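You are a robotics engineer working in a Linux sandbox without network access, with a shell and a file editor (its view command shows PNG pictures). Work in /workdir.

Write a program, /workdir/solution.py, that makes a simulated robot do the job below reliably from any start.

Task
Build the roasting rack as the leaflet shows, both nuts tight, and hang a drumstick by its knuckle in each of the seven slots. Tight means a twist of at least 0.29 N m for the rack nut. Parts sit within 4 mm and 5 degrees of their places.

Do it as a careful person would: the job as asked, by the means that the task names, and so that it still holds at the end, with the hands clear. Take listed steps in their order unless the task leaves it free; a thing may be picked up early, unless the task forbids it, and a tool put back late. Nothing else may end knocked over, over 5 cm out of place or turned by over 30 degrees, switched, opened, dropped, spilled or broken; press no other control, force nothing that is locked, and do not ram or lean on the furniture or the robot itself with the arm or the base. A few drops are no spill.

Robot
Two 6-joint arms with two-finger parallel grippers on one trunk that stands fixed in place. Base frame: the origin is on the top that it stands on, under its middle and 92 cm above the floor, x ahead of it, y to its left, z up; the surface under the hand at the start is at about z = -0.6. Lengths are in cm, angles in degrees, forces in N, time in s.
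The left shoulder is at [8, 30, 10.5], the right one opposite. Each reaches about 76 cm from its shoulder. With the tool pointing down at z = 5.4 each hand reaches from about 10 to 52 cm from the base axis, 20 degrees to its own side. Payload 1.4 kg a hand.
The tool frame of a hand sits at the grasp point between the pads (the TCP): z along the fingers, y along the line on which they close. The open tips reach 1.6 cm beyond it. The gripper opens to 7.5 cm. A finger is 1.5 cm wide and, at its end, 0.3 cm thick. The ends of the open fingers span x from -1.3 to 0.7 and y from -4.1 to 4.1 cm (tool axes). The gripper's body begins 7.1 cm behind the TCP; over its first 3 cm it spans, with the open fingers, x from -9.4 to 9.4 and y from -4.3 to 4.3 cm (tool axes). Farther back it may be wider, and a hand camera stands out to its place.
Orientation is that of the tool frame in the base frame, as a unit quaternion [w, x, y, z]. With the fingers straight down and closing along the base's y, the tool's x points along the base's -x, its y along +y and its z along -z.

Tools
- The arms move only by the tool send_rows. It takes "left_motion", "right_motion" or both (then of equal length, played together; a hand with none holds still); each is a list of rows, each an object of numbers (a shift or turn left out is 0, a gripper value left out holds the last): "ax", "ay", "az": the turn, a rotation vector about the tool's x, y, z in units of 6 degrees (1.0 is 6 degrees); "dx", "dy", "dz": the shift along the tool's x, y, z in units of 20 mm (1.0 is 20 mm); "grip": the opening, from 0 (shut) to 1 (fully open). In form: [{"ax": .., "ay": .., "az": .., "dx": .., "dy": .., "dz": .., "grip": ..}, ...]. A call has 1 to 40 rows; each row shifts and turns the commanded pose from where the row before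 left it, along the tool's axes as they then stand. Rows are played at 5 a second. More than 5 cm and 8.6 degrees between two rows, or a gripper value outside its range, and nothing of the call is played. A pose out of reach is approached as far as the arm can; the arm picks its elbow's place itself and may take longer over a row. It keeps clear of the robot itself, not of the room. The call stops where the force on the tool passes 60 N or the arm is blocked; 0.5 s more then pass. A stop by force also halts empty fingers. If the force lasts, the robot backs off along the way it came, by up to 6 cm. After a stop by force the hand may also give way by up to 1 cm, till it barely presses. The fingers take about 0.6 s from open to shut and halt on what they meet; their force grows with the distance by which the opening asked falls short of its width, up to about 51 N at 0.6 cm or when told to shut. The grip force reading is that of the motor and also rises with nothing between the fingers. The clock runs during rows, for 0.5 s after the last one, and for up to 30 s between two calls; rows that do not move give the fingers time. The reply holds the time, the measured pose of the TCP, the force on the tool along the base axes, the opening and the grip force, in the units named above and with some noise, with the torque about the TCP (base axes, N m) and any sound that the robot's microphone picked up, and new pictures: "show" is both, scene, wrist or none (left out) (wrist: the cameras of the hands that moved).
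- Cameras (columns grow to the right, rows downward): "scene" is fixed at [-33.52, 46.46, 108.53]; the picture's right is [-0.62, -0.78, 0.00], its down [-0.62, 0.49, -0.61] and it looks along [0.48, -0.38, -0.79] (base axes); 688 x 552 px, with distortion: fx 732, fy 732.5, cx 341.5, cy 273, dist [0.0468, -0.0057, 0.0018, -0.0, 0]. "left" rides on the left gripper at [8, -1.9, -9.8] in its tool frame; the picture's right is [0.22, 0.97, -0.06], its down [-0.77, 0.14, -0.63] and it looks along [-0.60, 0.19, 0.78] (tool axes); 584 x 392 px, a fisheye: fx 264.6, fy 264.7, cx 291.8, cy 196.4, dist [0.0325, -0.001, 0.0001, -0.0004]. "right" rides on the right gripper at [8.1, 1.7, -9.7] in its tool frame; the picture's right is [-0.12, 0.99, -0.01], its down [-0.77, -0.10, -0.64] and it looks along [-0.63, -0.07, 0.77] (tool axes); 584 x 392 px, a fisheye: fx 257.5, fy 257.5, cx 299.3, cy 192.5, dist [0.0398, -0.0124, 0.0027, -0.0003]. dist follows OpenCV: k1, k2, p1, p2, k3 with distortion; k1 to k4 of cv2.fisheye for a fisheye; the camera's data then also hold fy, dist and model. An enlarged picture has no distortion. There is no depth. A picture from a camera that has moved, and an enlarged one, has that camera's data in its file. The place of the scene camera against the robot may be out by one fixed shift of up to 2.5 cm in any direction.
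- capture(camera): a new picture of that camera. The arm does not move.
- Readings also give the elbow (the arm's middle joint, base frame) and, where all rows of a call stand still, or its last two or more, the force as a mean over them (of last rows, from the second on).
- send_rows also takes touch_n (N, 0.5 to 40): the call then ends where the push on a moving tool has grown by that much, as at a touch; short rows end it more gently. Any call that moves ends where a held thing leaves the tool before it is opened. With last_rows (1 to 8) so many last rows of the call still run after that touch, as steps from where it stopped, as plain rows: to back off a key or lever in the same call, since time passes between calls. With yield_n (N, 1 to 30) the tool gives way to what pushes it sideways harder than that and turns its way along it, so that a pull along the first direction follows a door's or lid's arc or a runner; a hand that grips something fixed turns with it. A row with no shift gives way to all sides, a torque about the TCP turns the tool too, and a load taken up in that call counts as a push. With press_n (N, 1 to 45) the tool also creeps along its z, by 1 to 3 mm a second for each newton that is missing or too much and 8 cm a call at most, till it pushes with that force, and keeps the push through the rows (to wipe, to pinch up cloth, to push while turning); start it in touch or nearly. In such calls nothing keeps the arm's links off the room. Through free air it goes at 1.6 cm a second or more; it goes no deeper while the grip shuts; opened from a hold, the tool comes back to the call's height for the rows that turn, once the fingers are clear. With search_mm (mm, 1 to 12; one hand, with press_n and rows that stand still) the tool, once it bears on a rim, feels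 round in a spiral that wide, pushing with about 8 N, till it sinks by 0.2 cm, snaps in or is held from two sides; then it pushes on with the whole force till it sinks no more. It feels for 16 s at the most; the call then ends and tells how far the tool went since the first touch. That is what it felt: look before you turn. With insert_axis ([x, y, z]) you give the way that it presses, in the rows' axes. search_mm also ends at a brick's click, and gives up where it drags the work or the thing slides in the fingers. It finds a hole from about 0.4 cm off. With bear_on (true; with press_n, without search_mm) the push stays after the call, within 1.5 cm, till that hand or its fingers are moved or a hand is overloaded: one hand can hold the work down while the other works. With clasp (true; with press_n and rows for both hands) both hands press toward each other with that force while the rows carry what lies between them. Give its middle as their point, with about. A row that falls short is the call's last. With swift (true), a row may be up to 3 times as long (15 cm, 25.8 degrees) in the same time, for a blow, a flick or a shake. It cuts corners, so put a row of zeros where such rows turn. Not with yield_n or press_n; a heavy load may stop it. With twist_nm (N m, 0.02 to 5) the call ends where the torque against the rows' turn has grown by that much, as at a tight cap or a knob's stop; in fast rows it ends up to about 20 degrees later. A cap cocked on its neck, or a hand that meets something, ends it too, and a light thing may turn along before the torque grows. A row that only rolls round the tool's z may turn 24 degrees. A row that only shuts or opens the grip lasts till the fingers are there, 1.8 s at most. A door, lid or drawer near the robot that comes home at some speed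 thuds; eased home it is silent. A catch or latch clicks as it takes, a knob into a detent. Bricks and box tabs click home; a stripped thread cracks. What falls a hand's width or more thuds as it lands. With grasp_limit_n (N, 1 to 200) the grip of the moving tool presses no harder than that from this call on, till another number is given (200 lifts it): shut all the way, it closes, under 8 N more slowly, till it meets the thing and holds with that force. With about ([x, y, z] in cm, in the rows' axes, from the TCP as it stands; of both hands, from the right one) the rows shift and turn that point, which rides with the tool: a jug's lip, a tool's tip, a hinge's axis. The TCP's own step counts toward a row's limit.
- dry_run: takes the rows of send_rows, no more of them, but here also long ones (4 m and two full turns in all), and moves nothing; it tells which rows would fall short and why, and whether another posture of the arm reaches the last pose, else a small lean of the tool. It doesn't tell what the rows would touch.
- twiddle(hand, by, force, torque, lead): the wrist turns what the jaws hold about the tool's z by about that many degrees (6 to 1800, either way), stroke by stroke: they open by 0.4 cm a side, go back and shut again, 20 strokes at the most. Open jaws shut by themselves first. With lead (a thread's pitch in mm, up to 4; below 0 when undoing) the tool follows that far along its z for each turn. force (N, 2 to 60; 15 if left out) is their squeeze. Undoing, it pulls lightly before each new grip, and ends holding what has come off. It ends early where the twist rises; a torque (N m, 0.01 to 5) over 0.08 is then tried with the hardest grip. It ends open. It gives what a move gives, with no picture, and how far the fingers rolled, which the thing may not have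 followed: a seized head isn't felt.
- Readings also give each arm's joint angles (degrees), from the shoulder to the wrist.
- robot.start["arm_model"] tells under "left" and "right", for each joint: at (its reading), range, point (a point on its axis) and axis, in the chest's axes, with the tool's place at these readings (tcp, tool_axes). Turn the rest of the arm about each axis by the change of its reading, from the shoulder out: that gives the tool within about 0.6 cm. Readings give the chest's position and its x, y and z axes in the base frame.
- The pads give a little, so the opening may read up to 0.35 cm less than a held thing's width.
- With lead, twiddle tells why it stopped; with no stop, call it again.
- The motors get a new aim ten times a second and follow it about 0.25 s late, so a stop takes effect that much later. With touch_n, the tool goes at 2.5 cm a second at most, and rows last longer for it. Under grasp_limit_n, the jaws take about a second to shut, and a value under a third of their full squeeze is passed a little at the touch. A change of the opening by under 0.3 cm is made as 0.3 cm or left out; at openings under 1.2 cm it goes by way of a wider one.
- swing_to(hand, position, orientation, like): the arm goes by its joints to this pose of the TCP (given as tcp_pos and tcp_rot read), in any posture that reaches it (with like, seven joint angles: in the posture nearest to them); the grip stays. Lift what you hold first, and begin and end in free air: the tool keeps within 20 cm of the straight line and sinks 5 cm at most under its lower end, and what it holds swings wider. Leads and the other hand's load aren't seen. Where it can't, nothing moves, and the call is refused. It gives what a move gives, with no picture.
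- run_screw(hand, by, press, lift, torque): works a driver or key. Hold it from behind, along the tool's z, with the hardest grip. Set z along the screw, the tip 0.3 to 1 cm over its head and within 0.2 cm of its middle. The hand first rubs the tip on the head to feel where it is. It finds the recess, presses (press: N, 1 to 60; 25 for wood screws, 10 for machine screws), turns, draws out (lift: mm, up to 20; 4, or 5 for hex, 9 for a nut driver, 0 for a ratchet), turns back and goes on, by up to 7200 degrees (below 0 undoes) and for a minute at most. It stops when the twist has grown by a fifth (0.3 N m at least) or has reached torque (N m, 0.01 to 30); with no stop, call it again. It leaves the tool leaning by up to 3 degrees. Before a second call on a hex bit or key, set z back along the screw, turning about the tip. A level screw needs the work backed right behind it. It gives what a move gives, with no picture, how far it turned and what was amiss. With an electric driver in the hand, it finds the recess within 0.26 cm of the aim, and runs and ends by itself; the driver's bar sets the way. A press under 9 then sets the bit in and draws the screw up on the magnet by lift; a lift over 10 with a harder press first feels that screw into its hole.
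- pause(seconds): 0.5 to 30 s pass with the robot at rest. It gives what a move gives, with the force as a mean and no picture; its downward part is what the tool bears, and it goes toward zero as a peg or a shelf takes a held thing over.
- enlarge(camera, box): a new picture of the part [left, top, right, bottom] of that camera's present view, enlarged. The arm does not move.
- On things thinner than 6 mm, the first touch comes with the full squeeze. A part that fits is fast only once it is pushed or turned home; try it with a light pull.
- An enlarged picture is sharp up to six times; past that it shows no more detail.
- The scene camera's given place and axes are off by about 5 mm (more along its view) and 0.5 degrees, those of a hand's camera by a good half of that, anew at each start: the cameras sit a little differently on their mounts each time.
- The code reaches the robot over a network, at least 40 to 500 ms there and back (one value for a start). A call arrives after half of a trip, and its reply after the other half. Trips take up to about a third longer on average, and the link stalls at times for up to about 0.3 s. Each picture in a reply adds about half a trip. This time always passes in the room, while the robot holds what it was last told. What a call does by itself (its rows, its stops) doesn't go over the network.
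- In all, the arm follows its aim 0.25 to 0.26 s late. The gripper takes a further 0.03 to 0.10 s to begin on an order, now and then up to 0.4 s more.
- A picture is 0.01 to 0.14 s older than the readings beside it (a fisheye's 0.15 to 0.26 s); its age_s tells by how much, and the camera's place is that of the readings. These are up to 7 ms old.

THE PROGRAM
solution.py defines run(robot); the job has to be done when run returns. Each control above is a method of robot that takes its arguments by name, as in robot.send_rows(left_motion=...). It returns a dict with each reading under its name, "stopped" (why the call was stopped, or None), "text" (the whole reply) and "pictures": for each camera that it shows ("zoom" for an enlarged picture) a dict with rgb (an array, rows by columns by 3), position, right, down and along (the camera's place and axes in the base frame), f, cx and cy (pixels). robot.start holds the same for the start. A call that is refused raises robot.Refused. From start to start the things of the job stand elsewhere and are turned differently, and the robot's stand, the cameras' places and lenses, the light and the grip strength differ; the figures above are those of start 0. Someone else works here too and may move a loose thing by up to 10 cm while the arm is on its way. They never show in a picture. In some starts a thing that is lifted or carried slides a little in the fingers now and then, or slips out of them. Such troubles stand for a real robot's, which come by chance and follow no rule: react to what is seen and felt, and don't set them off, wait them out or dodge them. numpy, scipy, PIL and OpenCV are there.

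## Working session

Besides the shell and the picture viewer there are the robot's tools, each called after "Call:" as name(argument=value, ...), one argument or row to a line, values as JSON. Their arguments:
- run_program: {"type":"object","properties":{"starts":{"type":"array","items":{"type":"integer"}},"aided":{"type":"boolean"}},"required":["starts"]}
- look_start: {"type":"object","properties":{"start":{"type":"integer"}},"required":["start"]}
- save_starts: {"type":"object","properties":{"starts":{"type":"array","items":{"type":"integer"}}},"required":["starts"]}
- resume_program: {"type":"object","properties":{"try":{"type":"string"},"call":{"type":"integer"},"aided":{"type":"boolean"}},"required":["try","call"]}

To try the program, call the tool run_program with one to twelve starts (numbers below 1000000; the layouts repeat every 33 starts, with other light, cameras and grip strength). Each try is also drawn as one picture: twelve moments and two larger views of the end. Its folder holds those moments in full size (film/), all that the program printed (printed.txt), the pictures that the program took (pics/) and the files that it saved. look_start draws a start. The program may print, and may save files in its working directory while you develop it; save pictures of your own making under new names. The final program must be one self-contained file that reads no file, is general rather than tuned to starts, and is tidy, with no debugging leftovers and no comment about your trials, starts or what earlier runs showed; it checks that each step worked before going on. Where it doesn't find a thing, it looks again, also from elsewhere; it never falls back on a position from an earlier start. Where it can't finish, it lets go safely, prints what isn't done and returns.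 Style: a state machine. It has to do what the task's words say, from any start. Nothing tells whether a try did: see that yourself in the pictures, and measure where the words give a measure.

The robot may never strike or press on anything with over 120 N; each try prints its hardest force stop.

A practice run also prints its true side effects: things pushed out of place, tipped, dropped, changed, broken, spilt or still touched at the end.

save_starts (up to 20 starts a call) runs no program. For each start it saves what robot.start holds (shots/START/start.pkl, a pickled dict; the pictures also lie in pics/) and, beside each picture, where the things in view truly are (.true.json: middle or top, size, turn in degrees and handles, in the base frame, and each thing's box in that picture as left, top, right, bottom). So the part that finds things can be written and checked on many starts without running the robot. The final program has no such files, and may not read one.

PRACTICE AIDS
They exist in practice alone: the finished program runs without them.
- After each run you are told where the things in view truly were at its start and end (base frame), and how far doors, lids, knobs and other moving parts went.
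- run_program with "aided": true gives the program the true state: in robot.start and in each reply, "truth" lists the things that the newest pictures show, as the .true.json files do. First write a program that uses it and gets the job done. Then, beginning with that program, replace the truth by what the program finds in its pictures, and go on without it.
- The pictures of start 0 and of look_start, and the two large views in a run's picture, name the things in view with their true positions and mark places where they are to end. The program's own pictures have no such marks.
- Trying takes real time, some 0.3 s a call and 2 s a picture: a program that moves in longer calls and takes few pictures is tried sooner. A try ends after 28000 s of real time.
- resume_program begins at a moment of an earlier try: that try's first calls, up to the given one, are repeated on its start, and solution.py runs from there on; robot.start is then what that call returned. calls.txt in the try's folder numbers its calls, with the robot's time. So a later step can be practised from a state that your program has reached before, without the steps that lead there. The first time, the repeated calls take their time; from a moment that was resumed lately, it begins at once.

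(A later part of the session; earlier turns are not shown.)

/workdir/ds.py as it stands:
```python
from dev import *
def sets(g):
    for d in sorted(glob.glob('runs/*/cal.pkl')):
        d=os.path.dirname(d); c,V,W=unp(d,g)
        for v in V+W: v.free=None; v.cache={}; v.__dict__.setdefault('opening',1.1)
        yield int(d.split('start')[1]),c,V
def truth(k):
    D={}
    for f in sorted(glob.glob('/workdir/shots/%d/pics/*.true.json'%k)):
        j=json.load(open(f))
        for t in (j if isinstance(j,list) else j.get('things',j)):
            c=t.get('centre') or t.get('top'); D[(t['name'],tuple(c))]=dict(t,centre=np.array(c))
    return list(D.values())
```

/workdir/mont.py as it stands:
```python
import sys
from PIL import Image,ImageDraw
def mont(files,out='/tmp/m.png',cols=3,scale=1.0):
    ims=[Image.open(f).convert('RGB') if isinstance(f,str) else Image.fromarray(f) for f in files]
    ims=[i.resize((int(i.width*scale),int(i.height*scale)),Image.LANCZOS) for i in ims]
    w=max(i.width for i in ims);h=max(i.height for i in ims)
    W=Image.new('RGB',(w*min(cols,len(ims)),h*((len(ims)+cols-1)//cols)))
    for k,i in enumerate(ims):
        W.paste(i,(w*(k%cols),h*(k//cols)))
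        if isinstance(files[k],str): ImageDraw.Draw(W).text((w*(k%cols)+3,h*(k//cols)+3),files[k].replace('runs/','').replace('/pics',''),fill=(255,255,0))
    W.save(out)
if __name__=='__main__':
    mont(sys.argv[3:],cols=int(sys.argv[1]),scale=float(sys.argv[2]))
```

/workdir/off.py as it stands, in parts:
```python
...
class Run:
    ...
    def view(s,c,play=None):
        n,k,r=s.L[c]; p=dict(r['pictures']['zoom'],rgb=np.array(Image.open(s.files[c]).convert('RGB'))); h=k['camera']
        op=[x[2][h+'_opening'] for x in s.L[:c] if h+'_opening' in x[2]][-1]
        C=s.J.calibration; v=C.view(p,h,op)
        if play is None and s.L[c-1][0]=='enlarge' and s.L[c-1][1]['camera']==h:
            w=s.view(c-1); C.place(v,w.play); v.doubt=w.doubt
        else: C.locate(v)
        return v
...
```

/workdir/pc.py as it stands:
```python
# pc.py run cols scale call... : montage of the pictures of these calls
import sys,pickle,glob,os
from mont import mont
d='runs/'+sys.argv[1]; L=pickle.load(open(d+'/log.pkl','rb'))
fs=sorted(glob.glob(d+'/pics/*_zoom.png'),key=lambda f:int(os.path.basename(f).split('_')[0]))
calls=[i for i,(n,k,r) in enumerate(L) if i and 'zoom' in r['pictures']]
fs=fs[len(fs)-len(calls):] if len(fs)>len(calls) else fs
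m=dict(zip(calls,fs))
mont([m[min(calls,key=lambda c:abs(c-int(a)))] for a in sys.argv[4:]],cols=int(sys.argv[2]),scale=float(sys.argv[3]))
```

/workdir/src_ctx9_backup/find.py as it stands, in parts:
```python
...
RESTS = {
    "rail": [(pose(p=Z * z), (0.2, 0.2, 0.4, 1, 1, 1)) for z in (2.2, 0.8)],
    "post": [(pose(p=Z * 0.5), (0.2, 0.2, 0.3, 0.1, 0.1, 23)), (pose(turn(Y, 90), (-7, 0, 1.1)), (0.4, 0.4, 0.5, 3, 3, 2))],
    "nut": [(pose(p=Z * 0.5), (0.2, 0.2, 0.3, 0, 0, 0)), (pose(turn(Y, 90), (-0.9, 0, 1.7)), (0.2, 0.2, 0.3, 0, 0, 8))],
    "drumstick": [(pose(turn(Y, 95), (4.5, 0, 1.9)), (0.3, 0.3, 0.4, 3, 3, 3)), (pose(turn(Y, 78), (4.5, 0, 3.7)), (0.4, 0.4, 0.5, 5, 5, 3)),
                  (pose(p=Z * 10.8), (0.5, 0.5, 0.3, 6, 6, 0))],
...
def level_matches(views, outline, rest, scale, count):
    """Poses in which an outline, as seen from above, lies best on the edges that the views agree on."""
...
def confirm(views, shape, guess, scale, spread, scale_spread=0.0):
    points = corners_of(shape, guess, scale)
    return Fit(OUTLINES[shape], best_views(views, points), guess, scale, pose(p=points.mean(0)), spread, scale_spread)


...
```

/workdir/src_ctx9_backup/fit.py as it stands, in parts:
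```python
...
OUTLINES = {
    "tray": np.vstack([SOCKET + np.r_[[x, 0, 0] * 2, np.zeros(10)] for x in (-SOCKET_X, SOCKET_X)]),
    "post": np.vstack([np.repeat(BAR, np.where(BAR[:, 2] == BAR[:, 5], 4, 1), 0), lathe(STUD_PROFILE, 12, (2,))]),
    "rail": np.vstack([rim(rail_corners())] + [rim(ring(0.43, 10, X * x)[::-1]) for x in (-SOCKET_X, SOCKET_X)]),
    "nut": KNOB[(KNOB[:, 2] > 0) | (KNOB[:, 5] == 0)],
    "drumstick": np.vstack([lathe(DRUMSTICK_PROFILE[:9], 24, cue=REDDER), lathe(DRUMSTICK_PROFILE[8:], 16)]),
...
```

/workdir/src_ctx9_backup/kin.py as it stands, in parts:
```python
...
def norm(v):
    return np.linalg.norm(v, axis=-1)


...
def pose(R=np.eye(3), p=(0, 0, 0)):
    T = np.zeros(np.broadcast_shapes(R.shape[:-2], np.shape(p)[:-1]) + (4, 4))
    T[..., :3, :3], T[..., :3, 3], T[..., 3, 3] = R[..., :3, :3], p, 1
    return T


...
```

```bash
cd /workdir && cat src/find.py src/fit.py
```

```text
# ---------------------------------------------------------------- searching
CELL, COUNTER = 0.2, ((2, -75), (62, 55))
# The ways in which a part may rest, and how far it may be from them.
RESTS = {
    "rail": [(pose(p=Z * z), (0.2, 0.2, 0.4, 1, 1, 1)) for z in (2.2, 0.8)],
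    "post": [(pose(p=Z * 0.5), (0.2, 0.2, 0.3, 0.1, 0.1, 23)), (pose(turn(Y, 90), (-7, 0, 1.1)), (0.4, 0.4, 0.5, 3, 3, 2))],
    "nut": [(pose(p=Z * 0.5), (0.2, 0.2, 0.3, 0, 0, 0)), (pose(turn(Y, 90), (-0.9, 0, 1.7)), (0.2, 0.2, 0.3, 0, 0, 8))],
    "drumstick": [(pose(turn(Y, 95), (4.5, 0, 1.9)), (0.3, 0.3, 0.4, 3, 3, 3)), (pose(turn(Y, 78), (4.5, 0, 3.7)), (0.4, 0.4, 0.5, 5, 5, 3)),
                  (pose(p=Z * 10.8), (0.5, 0.5, 0.3, 6, 6, 0))],
}


def trust(view, points):
    """How much a view counts at these points: the more, the nearer and the steeper it sees them."""
    shown = cv2.erode(view.shows(points).astype(np.uint8), np.ones((5, 5)))
    return np.float32(shown * view.eye[2] ** 4 / norm(points - view.eye) ** 6)


def peaks(score, count, apart):
    """Rows and columns of the highest summits that lie so many cm apart."""
    r, c = np.nonzero((score == ndimage.maximum_filter(score, int(2 * apart / CELL))) & (score > 0.1))
    return np.c_[r, c][np.argsort(-score[r, c])[:count]]


def level_matches(views, outline, rest, scale, count):
    """Poses in which an outline, as seen from above, lies best on the edges that the views agree on."""
    ends, cues = facing_edges(outline, scale, apply(inv(rest), 300 * Z))
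    ends, cues = apply(rest, ends[::1 + len(ends) // 70]), cues[::1 + len(ends) // 70]
    points, slopes, weights = grid(*COUNTER, CELL, np.median(ends[..., 2])), 0, 1e-6
    for view in views:
        image, weight = blur(sample(view.colours(), view.project(points)), 0.8), trust(view, points)[..., None]
        slopes += weight * np.dstack([cv2.Sobel(image, cv2.CV_32F, *d, scale=0.3) for d in ((1, 0), (0, 1))])
        weights += weight
    slopes, strengths, pad, (rows, cols) = slopes / weights, {}, int(16 / CELL), points.shape[:2]
    best, best_yaw = np.zeros((2, rows, cols), np.float32)
    for yaw in np.arange(0, 360, 20 / norm(ends[..., :2]).max()):
        turned, score = ends @ turn(Z, yaw).T, np.zeros_like(best)
        ways = np.round(heading(turned[:, 0] - turned[:, 1]) / 15) % 24
        for (c, r, _), way, cue in zip(np.round(turned.mean(1) / CELL).astype(int) + pad, ways, cues):
            if (way, *cue) not in strengths:
                strengths[(way, *cue)] = np.pad(edge_strength(slopes, turn(Z, 15 * way)[:2, 0], cue), pad).astype(np.float32)
            score += strengths[(way, *cue)][r:r + rows, c:c + cols]
        best_yaw[score > best] = yaw
        best = np.maximum(best, score)
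    return [pose(turn(Z, best_yaw[r, c]), points[r, c] * (1, 1, 0)) @ rest for r, c in peaks(best / len(ends), count, 2.2)]


def upright_matches(views, rest, count):
    """Poses at which the views agree on the two sides of a thin upright bar."""
    floor, scores = grid(*COUNTER, CELL, 0), []
    for z in (4, 7, 10, 12.5):
        points, score, weights = floor + Z * z, 0, 0.3
        for view in views:
            shown = view.shows(points)
            p = points[shown]
            sight = unit(p - view.eye)
            along = unit(view.project(p + Z) - view.project(p))
            sides = [edge_strength(view.slopes(view.project(p + d * unit(np.cross(sight, Z))), 2), along, np.zeros(3)) for d in (-0.7, 0.7)]
            weight, both = np.zeros((2, *shown.shape))
            weight[shown], both[shown] = np.minimum(3 * norm(sight[:, :2]), 1) * (25 / norm(p - view.eye)) ** 2, np.minimum(*sides)
            score, weights = score + weight * both, weights + weight
        scores.append(score / weights)
    return [shifted(rest, floor[r, c]) for r, c in peaks(np.prod(scores, 0) ** (1 / len(scores)), count, 2.2)]


def red_matches(views, rest, count):
    """Poses at which the views agree on something red that rises from the counter."""
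    floor, score, weights = grid(*COUNTER, CELL, 0), 0, 1e-4
    for view in views:
        redness = view.colours() @ np.float32(REDDER)
        red = np.float32(redness > np.median(redness) + 0.15)
        for points in (floor + 2.5 * Z, floor + 5 * Z):
            score, weights = score + trust(view, points) * sample(red, view.project(points)), weights + trust(view, points)
    return [shifted(rest, floor[r, c]) for r, c in peaks(blur(score / weights, 5), count, 2.2)]


def best_views(views, points, count=5):
    """The views that show these points whole and largest."""
    return sorted(views, key=lambda v: -v.shows(points).mean() ** 2 * v.f / norm(points.mean(0) - v.eye))[:count]


def confirm(views, shape, guess, scale, spread, scale_spread=0.0):
    points = corners_of(shape, guess, scale)
    return Fit(OUTLINES[shape], best_views(views, points), guess, scale, pose(p=points.mean(0)), spread, scale_spread)


def find_tray(views):
    """Fits of the tray to pairs of sockets; their distance gives the scale of all parts."""
    sockets = [T[:3, 3] for T in level_matches(views, SOCKET, pose(), 1.0, 6)]
    return [confirm(views, "tray", pose(turn(Z, heading(a - b)), (a + b) / 2), norm(a - b) / (2 * SOCKET_X), (0.1, 0.1, 0, 0, 0, 0.5), 0.01)
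            for a in sockets for b in sockets if a[1] < b[1] and abs(norm(a - b) / (2 * SOCKET_X) - 1) < 0.14]


def find(views, kind, scale, count, fallen=False):
    """Fits of a kind of part at the places where it seems to be; one that may have fallen can rest in more ways."""
    fits = []
    for rest, spread in RESTS[kind] if fallen else RESTS[kind][:1]:
        if kind == "post" and rest[2, 2] > 0.7:
            shape, guesses = "standing post", upright_matches(views, rest, count)
        elif kind == "drumstick" and rest[2, 2] > 0.7:
            shape, guesses = kind, red_matches(views, pose(p=rest[:3, 3] * scale), count)
        else:
            shape, guesses = kind, level_matches(views, OUTLINES[kind], rest, scale, count)
        if fallen:
            guesses = [confirm(views, shape, guess, scale, spread).T for guess in guesses]
        fits += [confirm(views, shape, guess, scale, spread) for guess in guesses]
    return fits


def swung(view, pivot, scale):
    """The pose, about its knuckle between the pads, in which a drumstick's meat covers most of what is redder than bone.

    Of poses that do so about equally, it is the straightest."""
    swing, tilt = combinations(range(-80, 121, 4), range(-24, 25, 3))
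    poses = pivot @ pose(turn(Y, swing) @ turn(X, 180 + tilt)) @ pose(p=-KNUCKLE_MIDDLE * scale * Z)
    points, normals = (v @ poses[:, :3, :3].swapaxes(1, 2) for v in ((MEAT[:, :3] + MEAT[:, 3:6]) * scale / 2, MEAT[:, 6:9]))
    points += poses[:, None, :3, 3]
    areas = np.maximum((normals * (view.eye - points)).sum(-1), 0) * norm(MEAT[:, 3:5]) / norm(view.eye - points) ** 3
    areas *= view.without([apply(pivot, np.vstack([ring(1.0, 8, Z * z) for z in (-0.5, 0.5)]))]).shows(points)
    meat, bone = (sample(view.colours() @ np.float32(REDDER), view.project(p)) for p in (points, apply(pivot, ring(0.4, 9, 0))))
    covered = (areas * np.clip((meat - np.median(bone) - 0.13) / 0.06, -1, 1)).sum(1)
    return poses[(np.maximum(covered, 1e-9) * np.exp(-0.6 * np.arccos(np.clip(poses[:, 2, 2], -1, 1)))).argmax()]


def relief(views, floor):
    """Heights of the tall things on a raster: at each cell the level at which the views' patterns agree best."""
    levels, greys, scores = np.arange(29.0), [blur(v.tones().mean(-1), 1.2) for v in views], []
    for z in levels:
        points, total, squares, count = floor + Z * z, 0, 0, 0
        for view, grey in zip(views, greys):
            seen = np.float32((trust(view, points) > 0) & (norm(points - view.eye) < 3.2 * (view.eye[2] - z)))
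            image = sample(grey, view.project(points))
            detail = image - blur(image, 2)
            detail *= seen / np.sqrt(blur(detail ** 2, 2.5) + 0.02 ** 2)
            total, squares, count = total + detail, squares + detail ** 2, count + seen
        scores.append(blur((total ** 2 - squares) / (count * (count - 1) + 4), 2))
    heights = levels[np.argmax(scores, 0)] * (np.max(scores, 0) > 0.35)
    patches = ndimage.label(heights > 6)[0]
    return heights * (patches > 0) * (np.bincount(patches.ravel())[patches] > 25)


# ------------------------------------------------------------------- shapes
# Nominal sizes; all parts share one scale, which is measured. Origins: the middle of the tray's, a post's and a
# nut's bottom, of the rail's top, and of the underside of a drumstick's knuckle. In the finished rack z is up.
TRAY_HALF, TRAY_FLOOR, TRAY_RIM = np.array([14.6, 7.0]), 0.4, 2.0
SOCKET_X, SOCKET_TOP, SOCKET_FLOOR = 12.1, 3.0, 0.4
POST_WIDTH, POST_SHOULDER, POST_LENGTH = 1.2, 13.5, 15.1
RAIL_HALF, RAIL_THICKNESS, SLOT_PITCH, SLOT_HALF, SLOT_END = np.array([13.5, 3.0]), 0.3, 5.8, 0.8, 0.9
NUT_RADIUS, NUT_HEIGHT = 1.3, 1.7
KNUCKLE_RADIUS, KNUCKLE_MIDDLE = 1.12, 0.62
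DRUMSTICK_PROFILE = ((-10.4, 0), (-10.28, 0.55), (-9.8, 1.3), (-8.88, 1.8), (-7.5, 1.96), (-5.9, 1.78), (-4.1, 1.28),
                     (-2.55, 0.78), (-1.4, 0.6), (-0.7, 0.58), (0, 0.68), (0.2, 1.08), (0.6, 1.13), (1.05, 1.03),
                     (1.22, 0.7), (1.27, 0))
SLOTS = [(SLOT_PITCH * (k - 1.5), -1) for k in range(4)] + [(SLOT_PITCH * (k - 1), 1) for k in range(3)]
# How a part's colour differs from what lies beside it, where that is known.
ANY, BRIGHTER, REDDER = (0, 0, 0), (1, 0, 0), (0, 0.4, 0.25)


def edges(a, b, first, second, sharp, cue):
    """Rows of short edge pieces: both ends, the faces' normals right and left, whether it is a crease, its cue."""
    a, b, first, second = np.broadcast_arrays(a, b, first, second)
    rows = []
    for p, q, m, n in zip(a, b, first, second):
        cuts = np.linspace(p, q, 1 + math.ceil(norm(q - p) / 0.7))
        rows += [np.r_[u, v, m, n, sharp, cue] for u, v in zip(cuts, cuts[1:])]
    return np.reshape(rows, (-1, 16))


def ring(radius, sides, centre):
    return turn(Z, (np.arange(sides) + 0.5) * 360 / sides) @ X * radius + centre


def rim(corners, cue=ANY):
    """Edges round a level face that lies to the left of the corners' way."""
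    return edges(corners, np.roll(corners, -1, 0), Z, Z, 1, cue)


def lathe(profile, sides, creases=(), cue=ANY):
    """Edges of a turned body, from heights and radii that run from its bottom to its top."""
    rings = [ring(r, sides, Z * z) for z, r in profile]
    faces = [unit(np.cross(np.roll(a + b, -1, 0) - a - b, b - a)) for a, b in zip(rings, rings[1:])]
    along = [edges(a, b, n, np.roll(n, 1, 0), sides == 4, cue) for a, b, n in zip(rings, rings[1:], faces) if abs(n[0, 2]) < 0.95]
    around = [edges(rings[k], np.roll(rings[k], -1, 0), faces[k - 1], faces[k], k in creases, cue) for k in range(1, len(faces))]
    return np.vstack(along + around)


def rail_corners():
    corners = []
    for side in (-1, 1):
        notches = [(x + dx * SLOT_HALF, y) for x, s in SLOTS if s == side
                   for dx, y in ((-1, RAIL_HALF[1]), (-1, SLOT_END), (1, SLOT_END), (1, RAIL_HALF[1]))]
        corners += [(-side * x, side * y, 0) for x, y in [RAIL_HALF * (-1, 1), *notches, RAIL_HALF]]
    return np.array(corners)


DIAGONAL = math.sqrt(0.5)
STUD_PROFILE = ((POST_SHOULDER + RAIL_THICKNESS, 0.3), (POST_LENGTH - 0.15, 0.3), (POST_LENGTH, 0.2), (POST_LENGTH, 0))
BAR = lathe([(z, r * POST_WIDTH * DIAGONAL) for z, r in ((0, 0), (0, 1), (POST_SHOULDER, 1), (POST_SHOULDER, 0))], 4, (1, 2))
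SOCKET = np.vstack([rim(ring(width * DIAGONAL, 4, Z * SOCKET_TOP)[::way], BRIGHTER) for width, way in ((2.1, 1), (1.3, -1))])
KNOB = lathe(((0, 0), (0, 0.76), (0.5, 1.26), (NUT_HEIGHT - 0.15, 1.26), (NUT_HEIGHT, 1.16), (NUT_HEIGHT, 0)), 20, (2, 4))
MEAT = np.array([row for row in lathe(DRUMSTICK_PROFILE[:9], 12) if row[2] != row[5]])
OUTLINES = {
    "tray": np.vstack([SOCKET + np.r_[[x, 0, 0] * 2, np.zeros(10)] for x in (-SOCKET_X, SOCKET_X)]),
    "post": np.vstack([np.repeat(BAR, np.where(BAR[:, 2] == BAR[:, 5], 4, 1), 0), lathe(STUD_PROFILE, 12, (2,))]),
    "rail": np.vstack([rim(rail_corners())] + [rim(ring(0.43, 10, X * x)[::-1]) for x in (-SOCKET_X, SOCKET_X)]),
    "nut": KNOB[(KNOB[:, 2] > 0) | (KNOB[:, 5] == 0)],
    "drumstick": np.vstack([lathe(DRUMSTICK_PROFILE[:9], 24, cue=REDDER), lathe(DRUMSTICK_PROFILE[8:], 16)]),
}
OUTLINES["knuckle"] = np.repeat(lathe(DRUMSTICK_PROFILE[10:], 16), 2, 0)
OUTLINES["stud"] = np.repeat(lathe(STUD_PROFILE, 12, (2,)), 2, 0)
OUTLINES["standing post"] = OUTLINES["post"][OUTLINES["post"][:, 2] > SOCKET_TOP]
OUTLINES["frame"] = np.vstack([OUTLINES["tray"]] + [OUTLINES["standing post"] + np.r_[[x, 0, SOCKET_FLOOR] * 2, np.zeros(10)]
                                                    for x in (-SOCKET_X, SOCKET_X)])


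def corners_of(shape, T, scale):
    return apply(T, OUTLINES[shape][:, :3] * scale)


def facing_edges(outline, scale, eye):
    """The pieces of an outline that show from a point: their ends, in the part's frame like the point, and their cues."""
    ends = outline[:, :6].reshape(-1, 2, 3) * scale
    sight = eye - ends.mean(1)
    first, second = (sight * outline[:, 6:9]).sum(1) > 0, (sight * outline[:, 9:12]).sum(1) > 0
    keep = (first != second) | (first & (outline[:, 12] > 0))
    keep &= norm(np.cross(unit(sight), unit(ends[:, 1] - ends[:, 0]))) > 0.3
    return np.where(second[:, None, None], ends, ends[:, ::-1])[keep], outline[keep, 13:]


def visible_edges(outline, T, scale, view):
    ends, cues = facing_edges(outline, scale, apply(inv(T), view.eye))
    shown = view.shows(apply(T, ends)).all(1)
    return ends[shown], cues[shown]


def edge_strength(slopes, along, cue):
    """From 0 to 1: how clearly these colour slopes make an edge that runs in the given direction."""
    u, v = along[..., :1], along[..., 1:]
    across, lengthwise = slopes[..., :3] * v - slopes[..., 3:] * u, slopes[..., :3] * u + slopes[..., 3:] * v
    contrast = np.maximum(np.where(cue.any(-1), (across * cue).sum(-1) - abs((lengthwise * cue).sum(-1)),
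                                   norm(across) - 1.5 * norm(lengthwise)), 0)
    return contrast / (contrast + 0.06)


class Fit:
    """A part's pose, found by laying its outline on the edges in some views.

    The spread says how far it may lie from the guess: three shifts and three turns in the given frame.
    The support is the share of the outline that lies on an edge."""

    def __init__(self, outline, views, guess, scale, frame, spread, scale_spread=0.0):
        self.outline, self.views, self.guess, self.frame = outline, views, guess, frame
        self.first_scale, self.spread = scale, np.maximum(np.r_[spread, scale_spread], 1e-5)
        self.T, self.scale, self.support, self.merit, self.pieces = guess, scale, 0.0, -1.0, 0
        for start in self.candidates():
            self.refine(start)

    def placed(self, x):
        return self.frame @ pose(turn(x[..., 3:6]), x[..., :3]) @ inv(self.frame) @ self.guess

    def candidates(self):
        """The guess, and the best few of many poses around it."""
        x = np.random.default_rng(0).uniform(-2, 2, (1500, 7)) * self.spread * (1, 1, 1, 1, 1, 1, 0)
        poses, score = self.placed(x), np.zeros(len(x))
        levers = norm(np.cross(apply(inv(self.frame) @ self.guess, self.outline[:, :3])[:, None], np.eye(3))).mean(0)
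        reach = self.spread[:6] * np.r_[1, 1, 1, np.radians(levers)]
        coarse = float(np.clip(np.sort(reach)[-3:].mean() / 3, 0.04, 0.25))
        for view in self.views:
            ends, cue = visible_edges(self.outline, self.guess, self.scale, view)
            if len(ends):
                every = 1 + len(ends) // 80
                uv = view.project(np.einsum("mij,nkj->mnki", poses[:, :3, :3], ends[::every]) + poses[:, None, None, :3, 3])
                slopes = view.slopes(uv.mean(2), coarse * np.median(view.magnification(apply(self.guess, ends))))
                score += edge_strength(slopes, unit(uv[:, :, 1] - uv[:, :, 0]), cue[::every]).sum(1) * every
        chosen = [np.zeros(7)]
        for k in np.argsort(-score)[:60]:
            if len(chosen) < 5 and min(norm((x[k] - c)[:6] / self.spread[:6] * reach) for c in chosen) > 2 * coarse:
                chosen.append(x[k])
        return chosen

    def matches(self, view, x, reach):
        """For each visible piece: how far off the nearest edge is, how clear it is, and how the piece moves with x."""
        T, scale = self.placed(x), self.first_scale * (1 + x[6])
        ends, cue = visible_edges(self.outline, T, scale, view)
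        middle, uv = ends.mean(1), view.project(apply(T, ends))
        size, along = view.magnification(apply(T, middle)), unit(uv[:, 1] - uv[:, 0])
        if not len(ends):
            return np.zeros(0), np.zeros(0), np.zeros(0), np.zeros((0, 9))
        across, grain = along[:, ::-1] * (1, -1), 0.02 + 0.7 / size
        offsets = np.linspace(-1, 1, 21) * (reach + 2 * grain)[:, None]
        spots = uv[:, :1] + (uv[:, 1:] - uv[:, :1]) * np.linspace(0.15, 0.85, 4)[:, None]
        spots = spots[:, None] + (offsets * size[:, None])[..., None, None] * across[:, None, None]
        strength = edge_strength(view.slopes(spots, np.median(size) * (reach / 10 + 0.01)).mean(2), along[:, None], cue[:, None])
        peaks = strength[:, 1:-1] * (strength[:, 1:-1] >= np.maximum(strength[:, :-2], strength[:, 2:]))
        n, k = np.arange(len(ends)), 1 + (peaks * np.exp(-np.linspace(-0.9, 0.9, 19) ** 2)).argmax(1)
        before, top, after = strength[n, k - 1], strength[n, k], strength[n, k + 1]
        between = np.clip(0.5 * (before - after) / np.minimum(before + after - 2 * top, -1e-9), -0.5, 0.5)
        nudges = np.diag([1e-3] * 3 + [1e-2] * 3 + [1e-4])
        moved = [view.project(apply(P, middle * (1 + d[6]))) for P, d in zip(self.placed(x + nudges), nudges)]
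        J = ((moved - view.project(apply(T, middle))) * across).sum(-1).T / np.diag(nudges) / size[:, None]
        return offsets[n, k] + between * (offsets[:, 1] - offsets[:, 0]), peaks[n, k - 1], grain, np.c_[J, across]

    def refine(self, start):
        """Draw the outline onto the edges, each view being allowed a small shift; keep the result if it is the best."""
        apart = any(norm(v.eye - self.views[0].eye) > 0.1 for v in self.views)
        spread = np.r_[self.spread, np.repeat([v.doubt if apart else 1e-4 for v in self.views], 2)]
        x = np.r_[start, np.zeros(2 * len(self.views))]
        for reach in (0.35, 0.25, 0.15, 0.08, 0.04, 0.02):
            H, g, agreement = np.diag(spread ** -2.0), -x / spread ** 2, []
            for k, view in enumerate(self.views):
                own = np.r_[:7, 7 + 2 * k, 8 + 2 * k]
                off, clarity, grain, J = self.matches(view, x[:7], reach + norm(x[own[7:]]))
                off = off - J[:, 7:] @ x[own[7:]]
                agreement.append(clarity / (1 + (off / (1.5 * grain + reach / 2)) ** 2) ** 2)
                weighted = J.T * agreement[-1] / (1.5 * grain) ** 2
                H[np.ix_(own, own)] += weighted @ J
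                g[own] += weighted @ off
            x += np.linalg.solve(H, g)
        agreement = np.concatenate(agreement)
        merit = (agreement.sum() - 0.1 * ((x / spread) ** 2).sum()) / (len(agreement) + 5)
        if merit > self.merit and len(agreement):
            self.T, self.scale, self.merit = self.placed(x[:7]), self.first_scale * (1 + x[6]), merit
            self.support, self.pieces = float((agreement > 0.2).mean()), len(agreement)


def refit(outline, views, guess, scale, frame, spread, wider=4):
    """A fit near the guess or, where that is clearly better, so many times farther from it."""
    near = Fit(outline, views, guess, scale, frame, spread)
    if near.support > 0.85:
        return near
    far = Fit(outline, views, guess, scale, frame, np.multiply(spread, wider))
    far = Fit(outline, views, far.T, scale, frame, spread)
    return far if far.support > near.support + 0.1 else near
```

```bash
cd /workdir && ls runs/035_start67 | head -30; grep -a "cand nut\|adopt\|STATE" runs/035_start67/out.txt | cut -c1-150 | head -60; cat off.py
```

```text
cal.pkl
calls.txt
ck_101.pkl
ck_112.pkl
ck_121.pkl
ck_57.pkl
ck_68.pkl
ck_7.pkl
ck_80.pkl
ck_90.pkl
film
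film.png
log.pkl
out.txt
pics
printed.txt
solution.py
[0] STATE rise
[7] STATE survey
[49] adopt rail [ 43.53 -12.03   2.08] [-0.03  0.    1.  ] 0.57 0.85
[49] adopt drumstick [18.83 13.92  1.95] [-0.35  0.93 -0.08] 0.60 0.93
[49] adopt drumstick [ 28.01 -41.49   1.88] [ 0.05 -0.99 -0.1 ] 0.58 0.88
[49] adopt drumstick [28.36 14.7   2.  ] [ 0.22  0.97 -0.08] 0.57 0.93
[49] adopt drumstick [ 34.9  -41.16   1.87] [ 0.05 -0.99 -0.1 ] 0.55 0.85
[49] adopt drumstick [35.26  5.07  1.94] [-0.06 -0.99 -0.09] 0.53 0.86
[49] adopt drumstick [ 21.11 -41.79   1.91] [ 0.05 -0.99 -0.09] 0.53 0.83
[49] adopt drumstick [ 41.81 -40.85   1.88] [ 0.06 -0.99 -0.1 ] 0.52 0.82
[57] adopt post [34.43 -5.99  0.7 ] [-0.  0.  1.] 0.54 0.85
[57] adopt post [ 37.   -22.48   0.78] [-0.  0.  1.] 0.40 0.67
[57] cand nut [34.56 -9.69  0.76] [0. 0. 1.] 0.55 0.78 0.55
[57] cand nut [22.76 -0.16  1.02] [-0.  0.  1.] 0.38 0.62 0.36
[57] cand nut [ 22.92 -22.87   0.92] [ 0. -0.  1.] 0.31 0.52 0.29
[57] cand nut [ 45.48 -17.89   0.51] [0. 0. 1.] 0.19 0.29 0.19
[57] cand nut [ 45.36 -12.41   0.45] [ 0. -0.  1.] 0.13 0.21 0.13
[57] cand nut [45.59 -6.71  0.04] [ 0. -0.  1.] 0.13 0.24 0.13
[57] cand nut [ 39.57 -67.04   0.59] [-0. -0.  1.] 0.26 0.46 0.02
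[57] adopt nut [34.56 -9.69  0.76] [0. 0. 1.] 0.55 0.78
[57] STATE choose
[57] STATE search
[68] cand nut [34.57 -9.68  0.76] [0. 0. 1.] 0.45 0.67 0.45
[68] cand nut [ 22.49 -23.33   0.39] [ 0. -0.  1.] 0.35 0.56 0.33
[68] cand nut [22.81  0.34  1.15] [-0.  0.  1.] 0.31 0.54 0.30
[68] cand nut [ 45.52 -12.4    0.49] [-0. -0.  1.] 0.21 0.33 0.21
[68] cand nut [ 45.47 -17.12   0.54] [-0. -0.  1.] 0.20 0.34 0.20
[68] cand nut [ 17.04 -20.83   1.76] [0.99 0.11 0.  ] 0.23 0.35 0.19
[68] cand nut [16.24 -5.98  0.85] [ 1.    0.03 -0.  ] 0.22 0.36 0.19
[68] cand nut [16.21 -1.07  0.82] [ 1. -0. -0.] 0.21 0.36 0.17
[68] cand nut [45.61 -6.39  0.09] [-0. -0.  1.] 0.16 0.23 0.16
[68] cand nut [ 13.   -20.11   1.23] [-0.99 -0.13 -0.  ] 0.16 0.27 0.11
[68] cand nut [ 60.14 -35.98   2.3 ] [ 0.97  0.25 -0.  ] 0.29 0.59 -0.82
[68] cand nut [ 40.12 -64.79   0.51] [-0.  0.  1.] 0.31 0.50 -0.92
[68] cand nut [ 8.36 -2.73  1.94] [-0.98  0.17 -0.  ] 0.12 0.24 -0.96
[68] cand nut [32.19 37.81  1.58] [ 1.    0.05 -0.  ] 0.20 0.32 -1.00
[68] STATE choose
[68] STATE search
[80] cand nut [34.54 -9.62  0.66] [0. 0. 1.] 0.52 0.85 0.52
[80] cand nut [22.79 -0.11  1.05] [-0.  0.  1.] 0.28 0.47 0.27
[80] cand nut [ 22.86 -22.95   0.95] [-0. -0.  1.] 0.28 0.49 0.26
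[80] cand nut [ 45.66 -17.06   0.39] [-0. -0.  1.] 0.19 0.34 0.19
[80] cand nut [ 45.31 -12.54   0.9 ] [-0. -0.  1.] 0.16 0.25 0.16
[80] cand nut [45.54 -6.28  0.12] [0. 0. 1.] 0.15 0.26 0.15
[80] cand nut [ 16.43 -12.7    1.58] [ 1.    0.08 -0.  ] 0.16 0.33 0.13
[80] cand nut [16.21 -0.49  1.39] [ 0.99 -0.13 -0.  ] 0.18 0.34 0.13
[80] cand nut [ 16.41 -18.41   1.65] [1.   0.03 0.  ] 0.16 0.32 0.12
[80] cand nut [16.32 -5.43  1.85] [ 1.   -0.09 -0.  ] 0.15 0.34 0.12
[80] cand nut [ 16.34 -21.64   1.46] [ 1.    0.03 -0.  ] 0.16 0.30 0.12
[80] cand nut [55.59  7.78  1.65] [ 0.28 -0.96 -0.  ] 0.35 0.55 -0.73
[80] cand nut [18.64 14.39  0.47] [-0. -0.  1.] 0.23 0.45 -0.87
[80] cand nut [ 10.62 -23.14   1.48] [1. 0. 0.] 0.13 0.22 -0.94
[80] STATE choose
[80] STATE search
[90] cand nut [34.54 -9.67  0.82] [0. 0. 1.] 0.60 0.86 0.60
[90] cand nut [ 22.96 -23.01   0.71] [-0. -0.  1.] 0.36 0.57 0.34
[90] cand nut [22.35 -0.14  1.12] [-0.  0.  1.] 0.28 0.50 0.27
[90] cand nut [ 28.19 -23.75   0.12] [ 0. -0.  1.] 0.23 0.33 0.23
[90] cand nut [16.12  0.58  1.3 ] [ 0.98 -0.22 -0.  ] 0.22 0.38 0.17
[90] cand nut [ 18.7  -36.3    1.31] [ 0.97  0.25 -0.  ] 0.25 0.41 0.16
# offline replay helper: R=Run('022_start0',ck); R.view(call) ; code namespace g
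import os,pickle,glob,numpy as np,cv2
from PIL import Image
from mont import mont
import __main__
np.set_printoptions(precision=2,suppress=True,linewidth=200)
g=__main__.__dict__
exec(''.join(open('/workdir/src/%s.py'%x).read() for x in 'kin cam fit find arm room plan job'.split()),g)
g['P']=lambda *a:print(*['%.2f'%x if isinstance(x,float) else x for x in a])
class Run:
    def __init__(s,name,ck=None,offset=0):
        s.d=d='/workdir/runs/'+name; s.L=L=pickle.load(open(d+'/log.pkl','rb'))
        fs=sorted(glob.glob(d+'/pics/*_zoom.png'),key=lambda f:int(os.path.basename(f).split('_')[0]))
        s.calls=[i for i,(n,k,r) in enumerate(L) if i and 'zoom' in r['pictures']]
        s.files=dict(zip(s.calls,fs[:len(s.calls)] if not offset else fs[len(fs)-len(s.calls):]))
        s.cks=sorted(int(f.split('_')[-1][:-4]) for f in glob.glob(d+'/ck_*.pkl'))
        if ck is not None: s.load(ck)
    def load(s,ck):
        ck=max([c for c in s.cks if c<=ck] or [s.cks[0]])
        u=pickle.Unpickler(open(s.d+'/ck_%d.pkl'%ck,'rb')); u.persistent_load=lambda i:None if i=='robot' else g['Trouble']() if i=='trouble' else g[i[6:]]
        s.J=u.load(); return s.J
    def view(s,c,play=None):
        n,k,r=s.L[c]; p=dict(r['pictures']['zoom'],rgb=np.array(Image.open(s.files[c]).convert('RGB'))); h=k['camera']
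        op=[x[2][h+'_opening'] for x in s.L[:c] if h+'_opening' in x[2]][-1]
        C=s.J.calibration; v=C.view(p,h,op)
        if play is None and s.L[c-1][0]=='enlarge' and s.L[c-1][1]['camera']==h:
            w=s.view(c-1); C.place(v,w.play); v.doubt=w.doubt
        else: C.locate(v)
        return v
def over(v,outline,T,s,im=None,c=(0,255,0)):
    im=v.rgb.copy() if im is None else im
    for e in g['visible_edges'](g['OUTLINES'][outline] if isinstance(outline,str) else outline,T,s,v)[0]:
        cv2.polylines(im,[np.clip(v.project(g['apply'](T,np.array([e[0]*.75+e[1]*.25,e[0]*.25+e[1]*.75])))*16,-1e6,1e6).astype(np.int32).reshape(-1,1,2)],False,c,1,cv2.LINE_AA,4)
    return im
```

```bash
cd /workdir && cat src/room.py | head -120
```

```text
# ----------------------------------------------------------------- the room
BOARD, UNKNOWN_HEIGHT, ELBOW_ROOM, WRISTS_APART, CUPBOARD_FRONT, CUPBOARD_HEIGHT = 0.8, 23, 13, 19.5, 34, 49
SPACE = np.array([(-30, -95, 0), (80, 75, 60)])
TIP_ALLOWANCE = np.repeat([1.3, 0.9, 0.5], [4, 4, 6])
# Rounded boxes that cover each part: centre, half sizes, rounding.
SOLIDS = {
    "tray": [solid for side in (-1, 1) for solid in (
        ((0, side * (TRAY_HALF[1] - 0.3), TRAY_RIM / 2), (TRAY_HALF[0] - 0.3, 0, TRAY_RIM / 2 - 0.3), 0.3),
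        ((side * (TRAY_HALF[0] - 0.3), 0, TRAY_RIM / 2), (0, TRAY_HALF[1] - 0.3, TRAY_RIM / 2 - 0.3), 0.3),
        ((side * SOCKET_X, 0, SOCKET_TOP / 2), (0.75, 0.75, SOCKET_TOP / 2 - 0.3), 0.3))],
    "post": [((0, 0, 7.4), (0, 0, 6.9), 0.7)],
    "rail": [((0, 0, -RAIL_THICKNESS / 2), (*RAIL_HALF - 0.15, 0), 0.15)],
    "nut": [((0, 0, 0.85), (0.4, 0.4, 0), 0.85)],
    "drumstick": [((0, 0, 0.4), (0, 0, 0), 1.1), ((0, 0, -2.5), (0, 0, 1.5), 0.7), ((0, 0, -7.2), (0, 0, 1.3), 1.95)],
}
TWIST_NEEDED, TWIST_AIM = 0.29, 0.4


class Part:
    """A piece of the kit or a drumstick. Its home is where it was last taken from, its seat its place in the rack, if any."""

    def __init__(self, kind, T, scale):
        self.kind, self.T, self.scale, self.home = kind, T, scale, None
        self.seat, self.failures, self.unseen, self.shifts, self.turns, self.twists = None, 0, 0, 0, 0, []
        self.balls = scale * np.array([
            (*p, r) for c, half, r in SOLIDS[kind]
            for p in c + np.transpose(combinations(*[np.linspace(-h, h, 1 + math.ceil(h)) for h in half]))])

    def tight(self):
        """Whether a nut has taken enough twist; the more strokes have slipped on it, the less reserve is asked."""
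        return max(self.twists, default=0) > np.interp(len(self.twists), (1, 7), (TWIST_AIM, TWIST_NEEDED))

    def at(self, *point):
        """The frame at a point of the part, given in nominal sizes."""
        return self.T @ pose(p=np.array(point) * self.scale)

    def points(self):
        return apply(self.T, self.balls[:, :3])

    def upright(self):
        return self.T[2, 2] > 0.7

    def shape(self):
        """The name of the outline that shows where the part rests."""
        if self.kind == "post" and self.upright():
            return "standing post"
        return "knuckle" if self.kind == "drumstick" and self.seat else self.kind

    def corners(self):
        return corners_of(self.shape(), self.T, self.scale)

    def solids(self):
        return [(self.at(*c), np.array(half) * self.scale, r * self.scale) for c, half, r in SOLIDS[self.kind]]


def distance(solid, points):
    T, half, rounding = solid
    d = abs((points - T[:3, 3]) @ T[:3, :3]) - half
    return norm(np.maximum(d, 0)) + np.minimum(d.max(-1), 0) - rounding


class Room:
    """What the arms have to keep clear of, and ways between it."""

    def __init__(self, arms):
        self.arms, self.parts, self.missing, self.random = arms, [], [], np.random.default_rng(0)
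        self.tall, self.worked, self.field = 0, np.array([foot(hand) - X * x for hand in SIDE for x in (0, 30)]), None

    def all(self, kind):
        return [p for p in self.parts if p.kind == kind]

    def loose(self, kind):
        return [p for p in self.all(kind) if p.seat is None]

    def fitted(self, kind):
        return [p for p in self.all(kind) if p.seat is not None]

    def whim(self, part, shape=None):
        """Chance terms for the merits of plans, so that a part with which things went wrong is tried in other ways."""
        return self.random.normal(0, 0.12 * min(part.failures, 4), shape)

    def chart(self, views):
        heights = ndimage.maximum_filter(relief(views, grid(*SPACE, 0.4, 0)), 9)
        self.tall = sample(np.float32(heights + 2 * (heights > 0)), (grid(*SPACE, 1.0, 0) - SPACE[0])[..., :2] / 0.4)

    def fence(self):
        """Map the distance to tall things, to the robot's mast and feet, and to the unknown beyond the parts' area."""
        self.worked = np.vstack([self.worked] + [p.points() for p in self.parts])
        floor, sides = grid(*SPACE, 1.0, 0), spatial.ConvexHull(self.worked[:, :2]).equations
        beyond, x, y = (floor[..., :2] @ sides[:, :2].T + sides[:, 2]).max(-1), floor[..., 0], floor[..., 1]
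        mast, feet = np.hypot(x + 3, y), np.hypot(x - foot("left")[0], abs(y) - foot("left")[1])
        wall = max(self.worked[:, 1].max() + ELBOW_ROOM - 2, self.worked[4:, 1].max() + ELBOW_ROOM + 5)
        heights = np.max([self.tall * (beyond > 1), UNKNOWN_HEIGHT * (beyond > ELBOW_ROOM), 99 * (mast < 6.3), 8 * (mast < 8),
                          15 * (feet < 6), 99 * (y > wall)], 0)
        z = np.arange(SPACE[1, 2])
        free = (z >= heights[..., None]) & ((z < CUPBOARD_HEIGHT) | (x < CUPBOARD_FRONT)[..., None])
        self.field = np.float32(ndimage.distance_transform_edt(free).swapaxes(0, 1))

    def choose_rests(self):
        """Turn each arm's resting pose outward, as far as there is room."""
        for arm in self.arms:
            rests = arm.rest + np.outer(range(0, 36, 5), SIDE[arm.hand] * np.eye(6)[0])
            arm.rest = rests[np.cumprod(self.to_surroundings(*arm.balls(rests[1:], FULL_OPENING)).min(1) > 1).sum()]

    def to_surroundings(self, centres, radii):
        return ndimage.map_coordinates(self.field, np.moveaxis(centres - SPACE[0], -1, 0), order=1, mode="nearest") - radii

    def to_parts(self, centres, radii, skip):
        """The gap, up to 5 cm, between each of these balls and the parts."""
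        gaps = np.full(centres.shape[:-1], 5.0)
        for solid in [s for p in self.parts if p not in skip for s in p.solids()]:
            reach = abs(solid[0][:3, :3]) @ solid[1] + solid[2] + 5 + radii[:, None]
            near = np.nonzero((abs(centres - solid[0][:3, 3]) < reach).all(-1))
            gaps[near] = np.minimum(gaps[near], distance(solid, centres[near]) - radii[near[-1]])
        return gaps

    def overlap(self, part, T, skip):
        return -self.to_parts(apply(T, part.balls[:, :3]), part.balls[:, 3], [part, *skip]).min()
```

```bash
cd /workdir && python pc.py 035_start67 3 0.9 52 54 57 | tail -2; python jq.py 035_start67 49 58 | cut -c1-150
```

```text
49 l 22 q -3.4 -7.7 81.9 84.1 0.5 -0.3 | c-q 0.4 -0.3 0.1 -0.1 -0.5 0.3 | p 31.1 28.6 25.1 | F 1 -1 2 tz -0.04 op 1.11  
50 r 11 q -34.6 -19.7 83.6 85.8 0.3 0.1 | c-q -0.4 -0.3 0.4 0.2 -0.3 -0.1 | p 23.2 -41.8 28.6 | F 1 0 -0 tz 0.01 op 1.13  
51 l 23 q -69.6 9.7 80.6 58.4 22.2 -74.6 | c-q -0.4 0.6 -0.9 0.1 0.6 -0.4 | p 29.9 -4.9 23.7 | F -0 2 -1 tz -0.01 op 1.11  
54 l 28 q 9.3 -20.4 83.8 86.2 0.9 -0.1 | c-q 0.7 0.4 0.2 -0.2 -0.9 0.1 | p 26.1 33.5 28.6 | F 0 -1 1 tz 0.02 op 1.11  
55 r 11 q -21.7 -5.4 89.6 81.1 40.1 -38.6 | c-q 0.1 0.6 0.2 -0.2 0.7 -0.2 | p 33.6 -27.2 26.6 | F -0 -0 1 tz 0.04 op 1.13  
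58 r 11 q -34.7 -19.6 84.5 85.6 0.5 -0.6 | c-q -0.3 -0.4 -0.5 0.4 -0.5 0.6 | p 23.2 -41.7 28.1 | F -0 -1 -1 tz 0.00 op 1.13  
```

```bash
cd /workdir && python pc.py 035_start67 3 0.9 52 53 56 57 60 61 | tail -2
```

```text
(no output)
```

View /tmp/m.png

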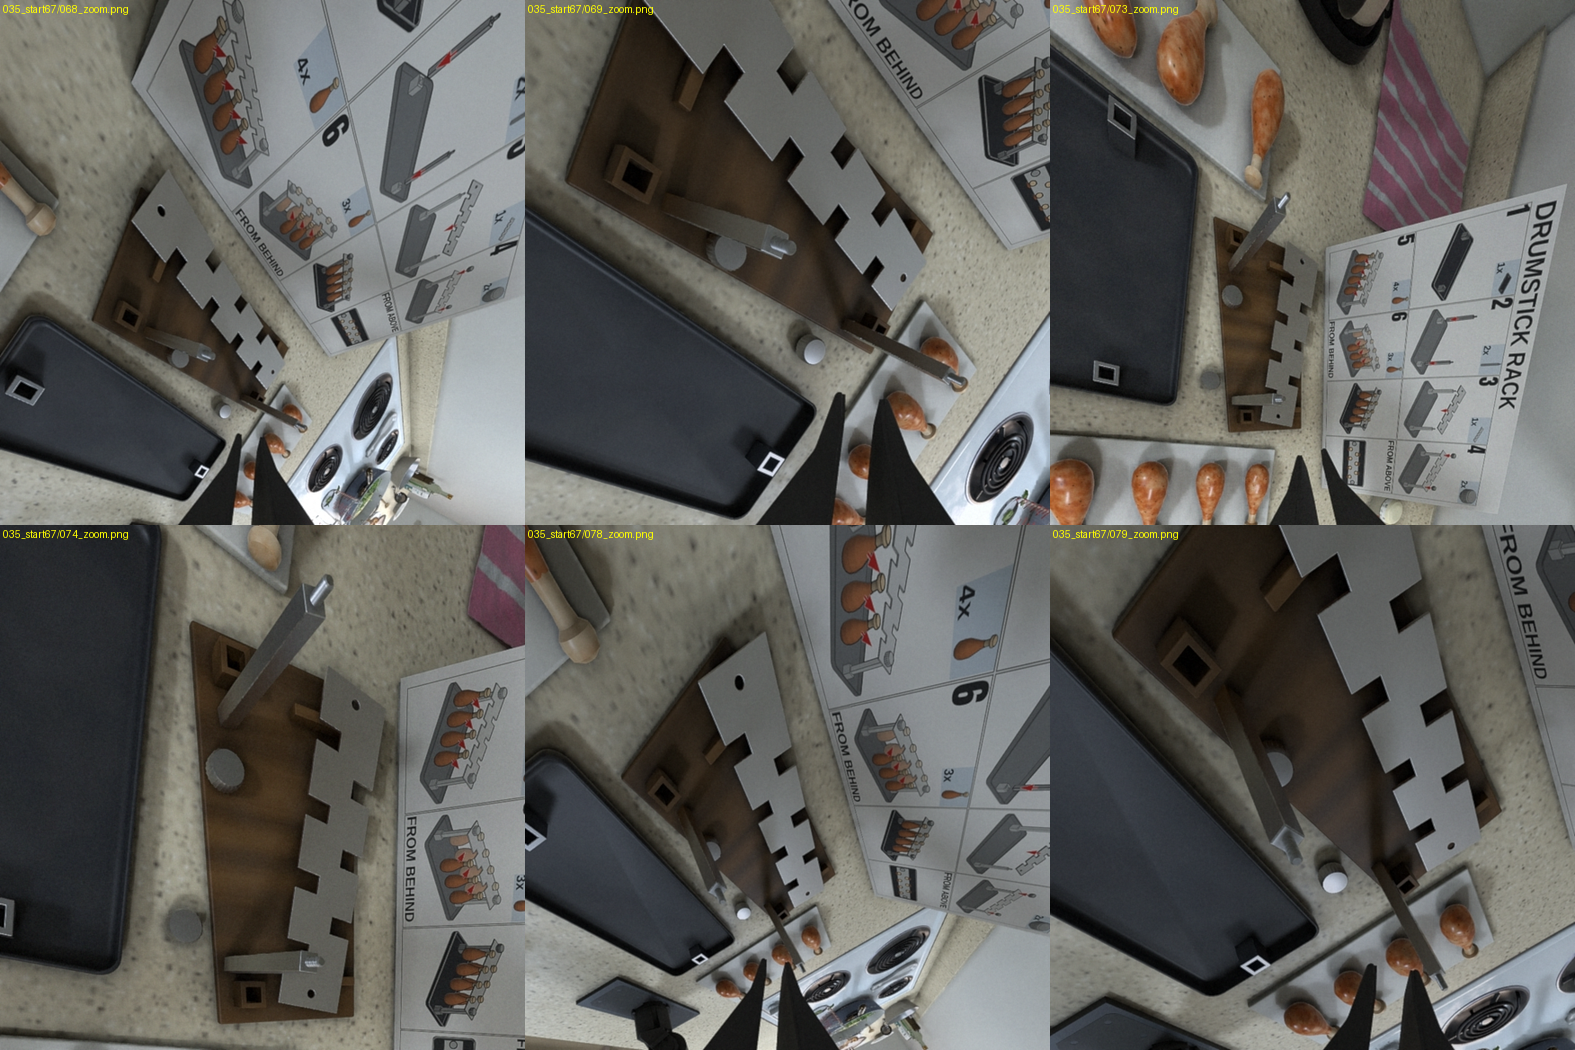

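```bash
cd /workdir && cat > t_tmp.py <<'E'
from off import *
import time
R=Run('035_start67',57); J=R.J
for calls in ([52,53,56,57],[60,61,63,64,67,68],[c for c in R.calls if 68<c<=80],[c for c in R.calls if 80<c<=90]):
    views=[R.view(c) for c in calls if c in R.calls]
    print(calls,len(views))
    for z in (0.5,0):
        t=time.time()
        G=level_matches(views,OUTLINES['nut'],pose(p=Z*z),J.scale,30)
        print(' all',z,[k for k,T in enumerate(G) if norm(T[:2,3]-(33.4,-19.9))<1.2],time.time()-t)
    for v in views:
        G=level_matches([v],OUTLINES['nut'],pose(p=Z*.5),J.scale,30)
        print('  one',[(k,T[:2,3]) for k,T in enumerate(G) if norm(T[:2,3]-(33.4,-19.9))<1.2])
    f=confirm(views,'nut',pose(p=(33.4,-19.9,.5)),J.scale,RESTS['nut'][0][1]); print('  fit',f.T[:3,3],f.merit,f.support)
E
python t_tmp.py; cat tf.py tf.sh
```

```text
[52, 53, 56, 57] 4
 all 0.5 [] 0.6269123554229736
 all 0 [] 0.6251754760742188
  one [(7, array([ 33. , -20.4]))]
  one [(5, array([ 33.2, -20.4]))]
  one [(23, array([ 33. , -20.8]))]
  one [(13, array([ 33. , -20.8]))]
  fit [ 33.23 -20.43   0.24] 0.3084308468045401 0.5487804878048781
[60, 61, 63, 64, 67, 68] 5
 all 0.5 [26] 0.6469202041625977
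 all 0 [17] 0.6381180286407471
  one [(0, array([ 33.2, -20.2]))]
  one [(2, array([ 33.2, -20.2]))]
  one [(7, array([ 33.2, -20.6]))]
  one [(10, array([ 33.2, -20.8]))]
  one [(7, array([ 33.2, -20.6]))]
  fit [ 33.28 -20.47   0.14] 0.3566838875636972 0.6029411764705882
[71, 72, 75, 76, 79, 80] 6
 all 0.5 [27] 0.6240043640136719
 all 0 [16] 0.6572175025939941
  one [(9, array([ 33.2, -20.2]))]
  one [(3, array([ 33., -20.]))]
  one []
  one [(13, array([ 33. , -20.8]))]
  one [(3, array([ 33.2, -20.4]))]
  one [(1, array([ 33.4, -20.4]))]
  fit [ 33.25 -20.56  -0.19] 0.44913188698085266 0.8564593301435407
[82, 83, 86, 87, 89, 90] 6
 all 0.5 [18] 0.6292650699615479
 all 0 [8] 0.6442465782165527
  one [(24, array([ 33. , -20.2]))]
  one [(6, array([ 33. , -20.2]))]
  one []
  one [(6, array([ 32.6, -20.6]))]
  one []
  one []
  fit [ 33.28 -20.53  -0.1 ] 0.3212558208653844 0.6058823529411764
import sys
from ds import *
exec(src('kin','cam','fit','find'))
kinds=sys.argv[1].split(','); only=[int(x) for x in sys.argv[2:]]
for k,c,V in sets(globals()):
    if only and k not in only: continue
    t=truth(k); tr=[x for x in t if x['name']=='drip tray'][0]; lv=tr['foot_top_z'][0]; t0=time.time()
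    F=sorted(find_tray(V),key=lambda f:-f.merit); s=F[0].scale
    print('START',k,'s %.3f %.3f'%(s,tr['size'][0]/29.15),F[0].T[:2,3]-tr['centre'][:2],['%.2f/%.2f'%(f.merit,f.support) for f in F],'%.0fs'%(time.time()-t0))
    for kind in kinds:
        t0=time.time(); T=[x for x in t if x['name'].endswith(kind)]; n=dict(rail=1,post=2,nut=2,drumstick=7)[kind]
        F=sorted(find(V,kind,s,n+2),key=lambda f:-f.merit); o=[]
        for f in F[:n+3]:
            p=apply(f.T,-Z*s*dict(post=-7.5,rail=.15,nut=-.9,drumstick=4.55)[kind]); d=np.array([p-x['centre']+Z*lv for x in T]); d=d[norm(d).argmin()]
            o.append('%.2f/%.2f'%(f.merit,f.support)+('_' if f.T[2,2]<.5 and kind!='drumstick' else '')+('(%.1f,%.2f)'%(norm(d[:2]),d[2]) if norm(d)<1.5 else 'X[%d,%d]'%tuple(p[:2])))
        print('  ',kind,*o,'%.0fs'%(time.time()-t0),flush=True)
(python tf.py $1 0 1 3 9 10 > /tmp/a.txt 2>&1 &  python tf.py $1 14 21 24 32 > /tmp/b.txt 2>&1; wait); cat /tmp/a.txt /tmp/b.txt
```

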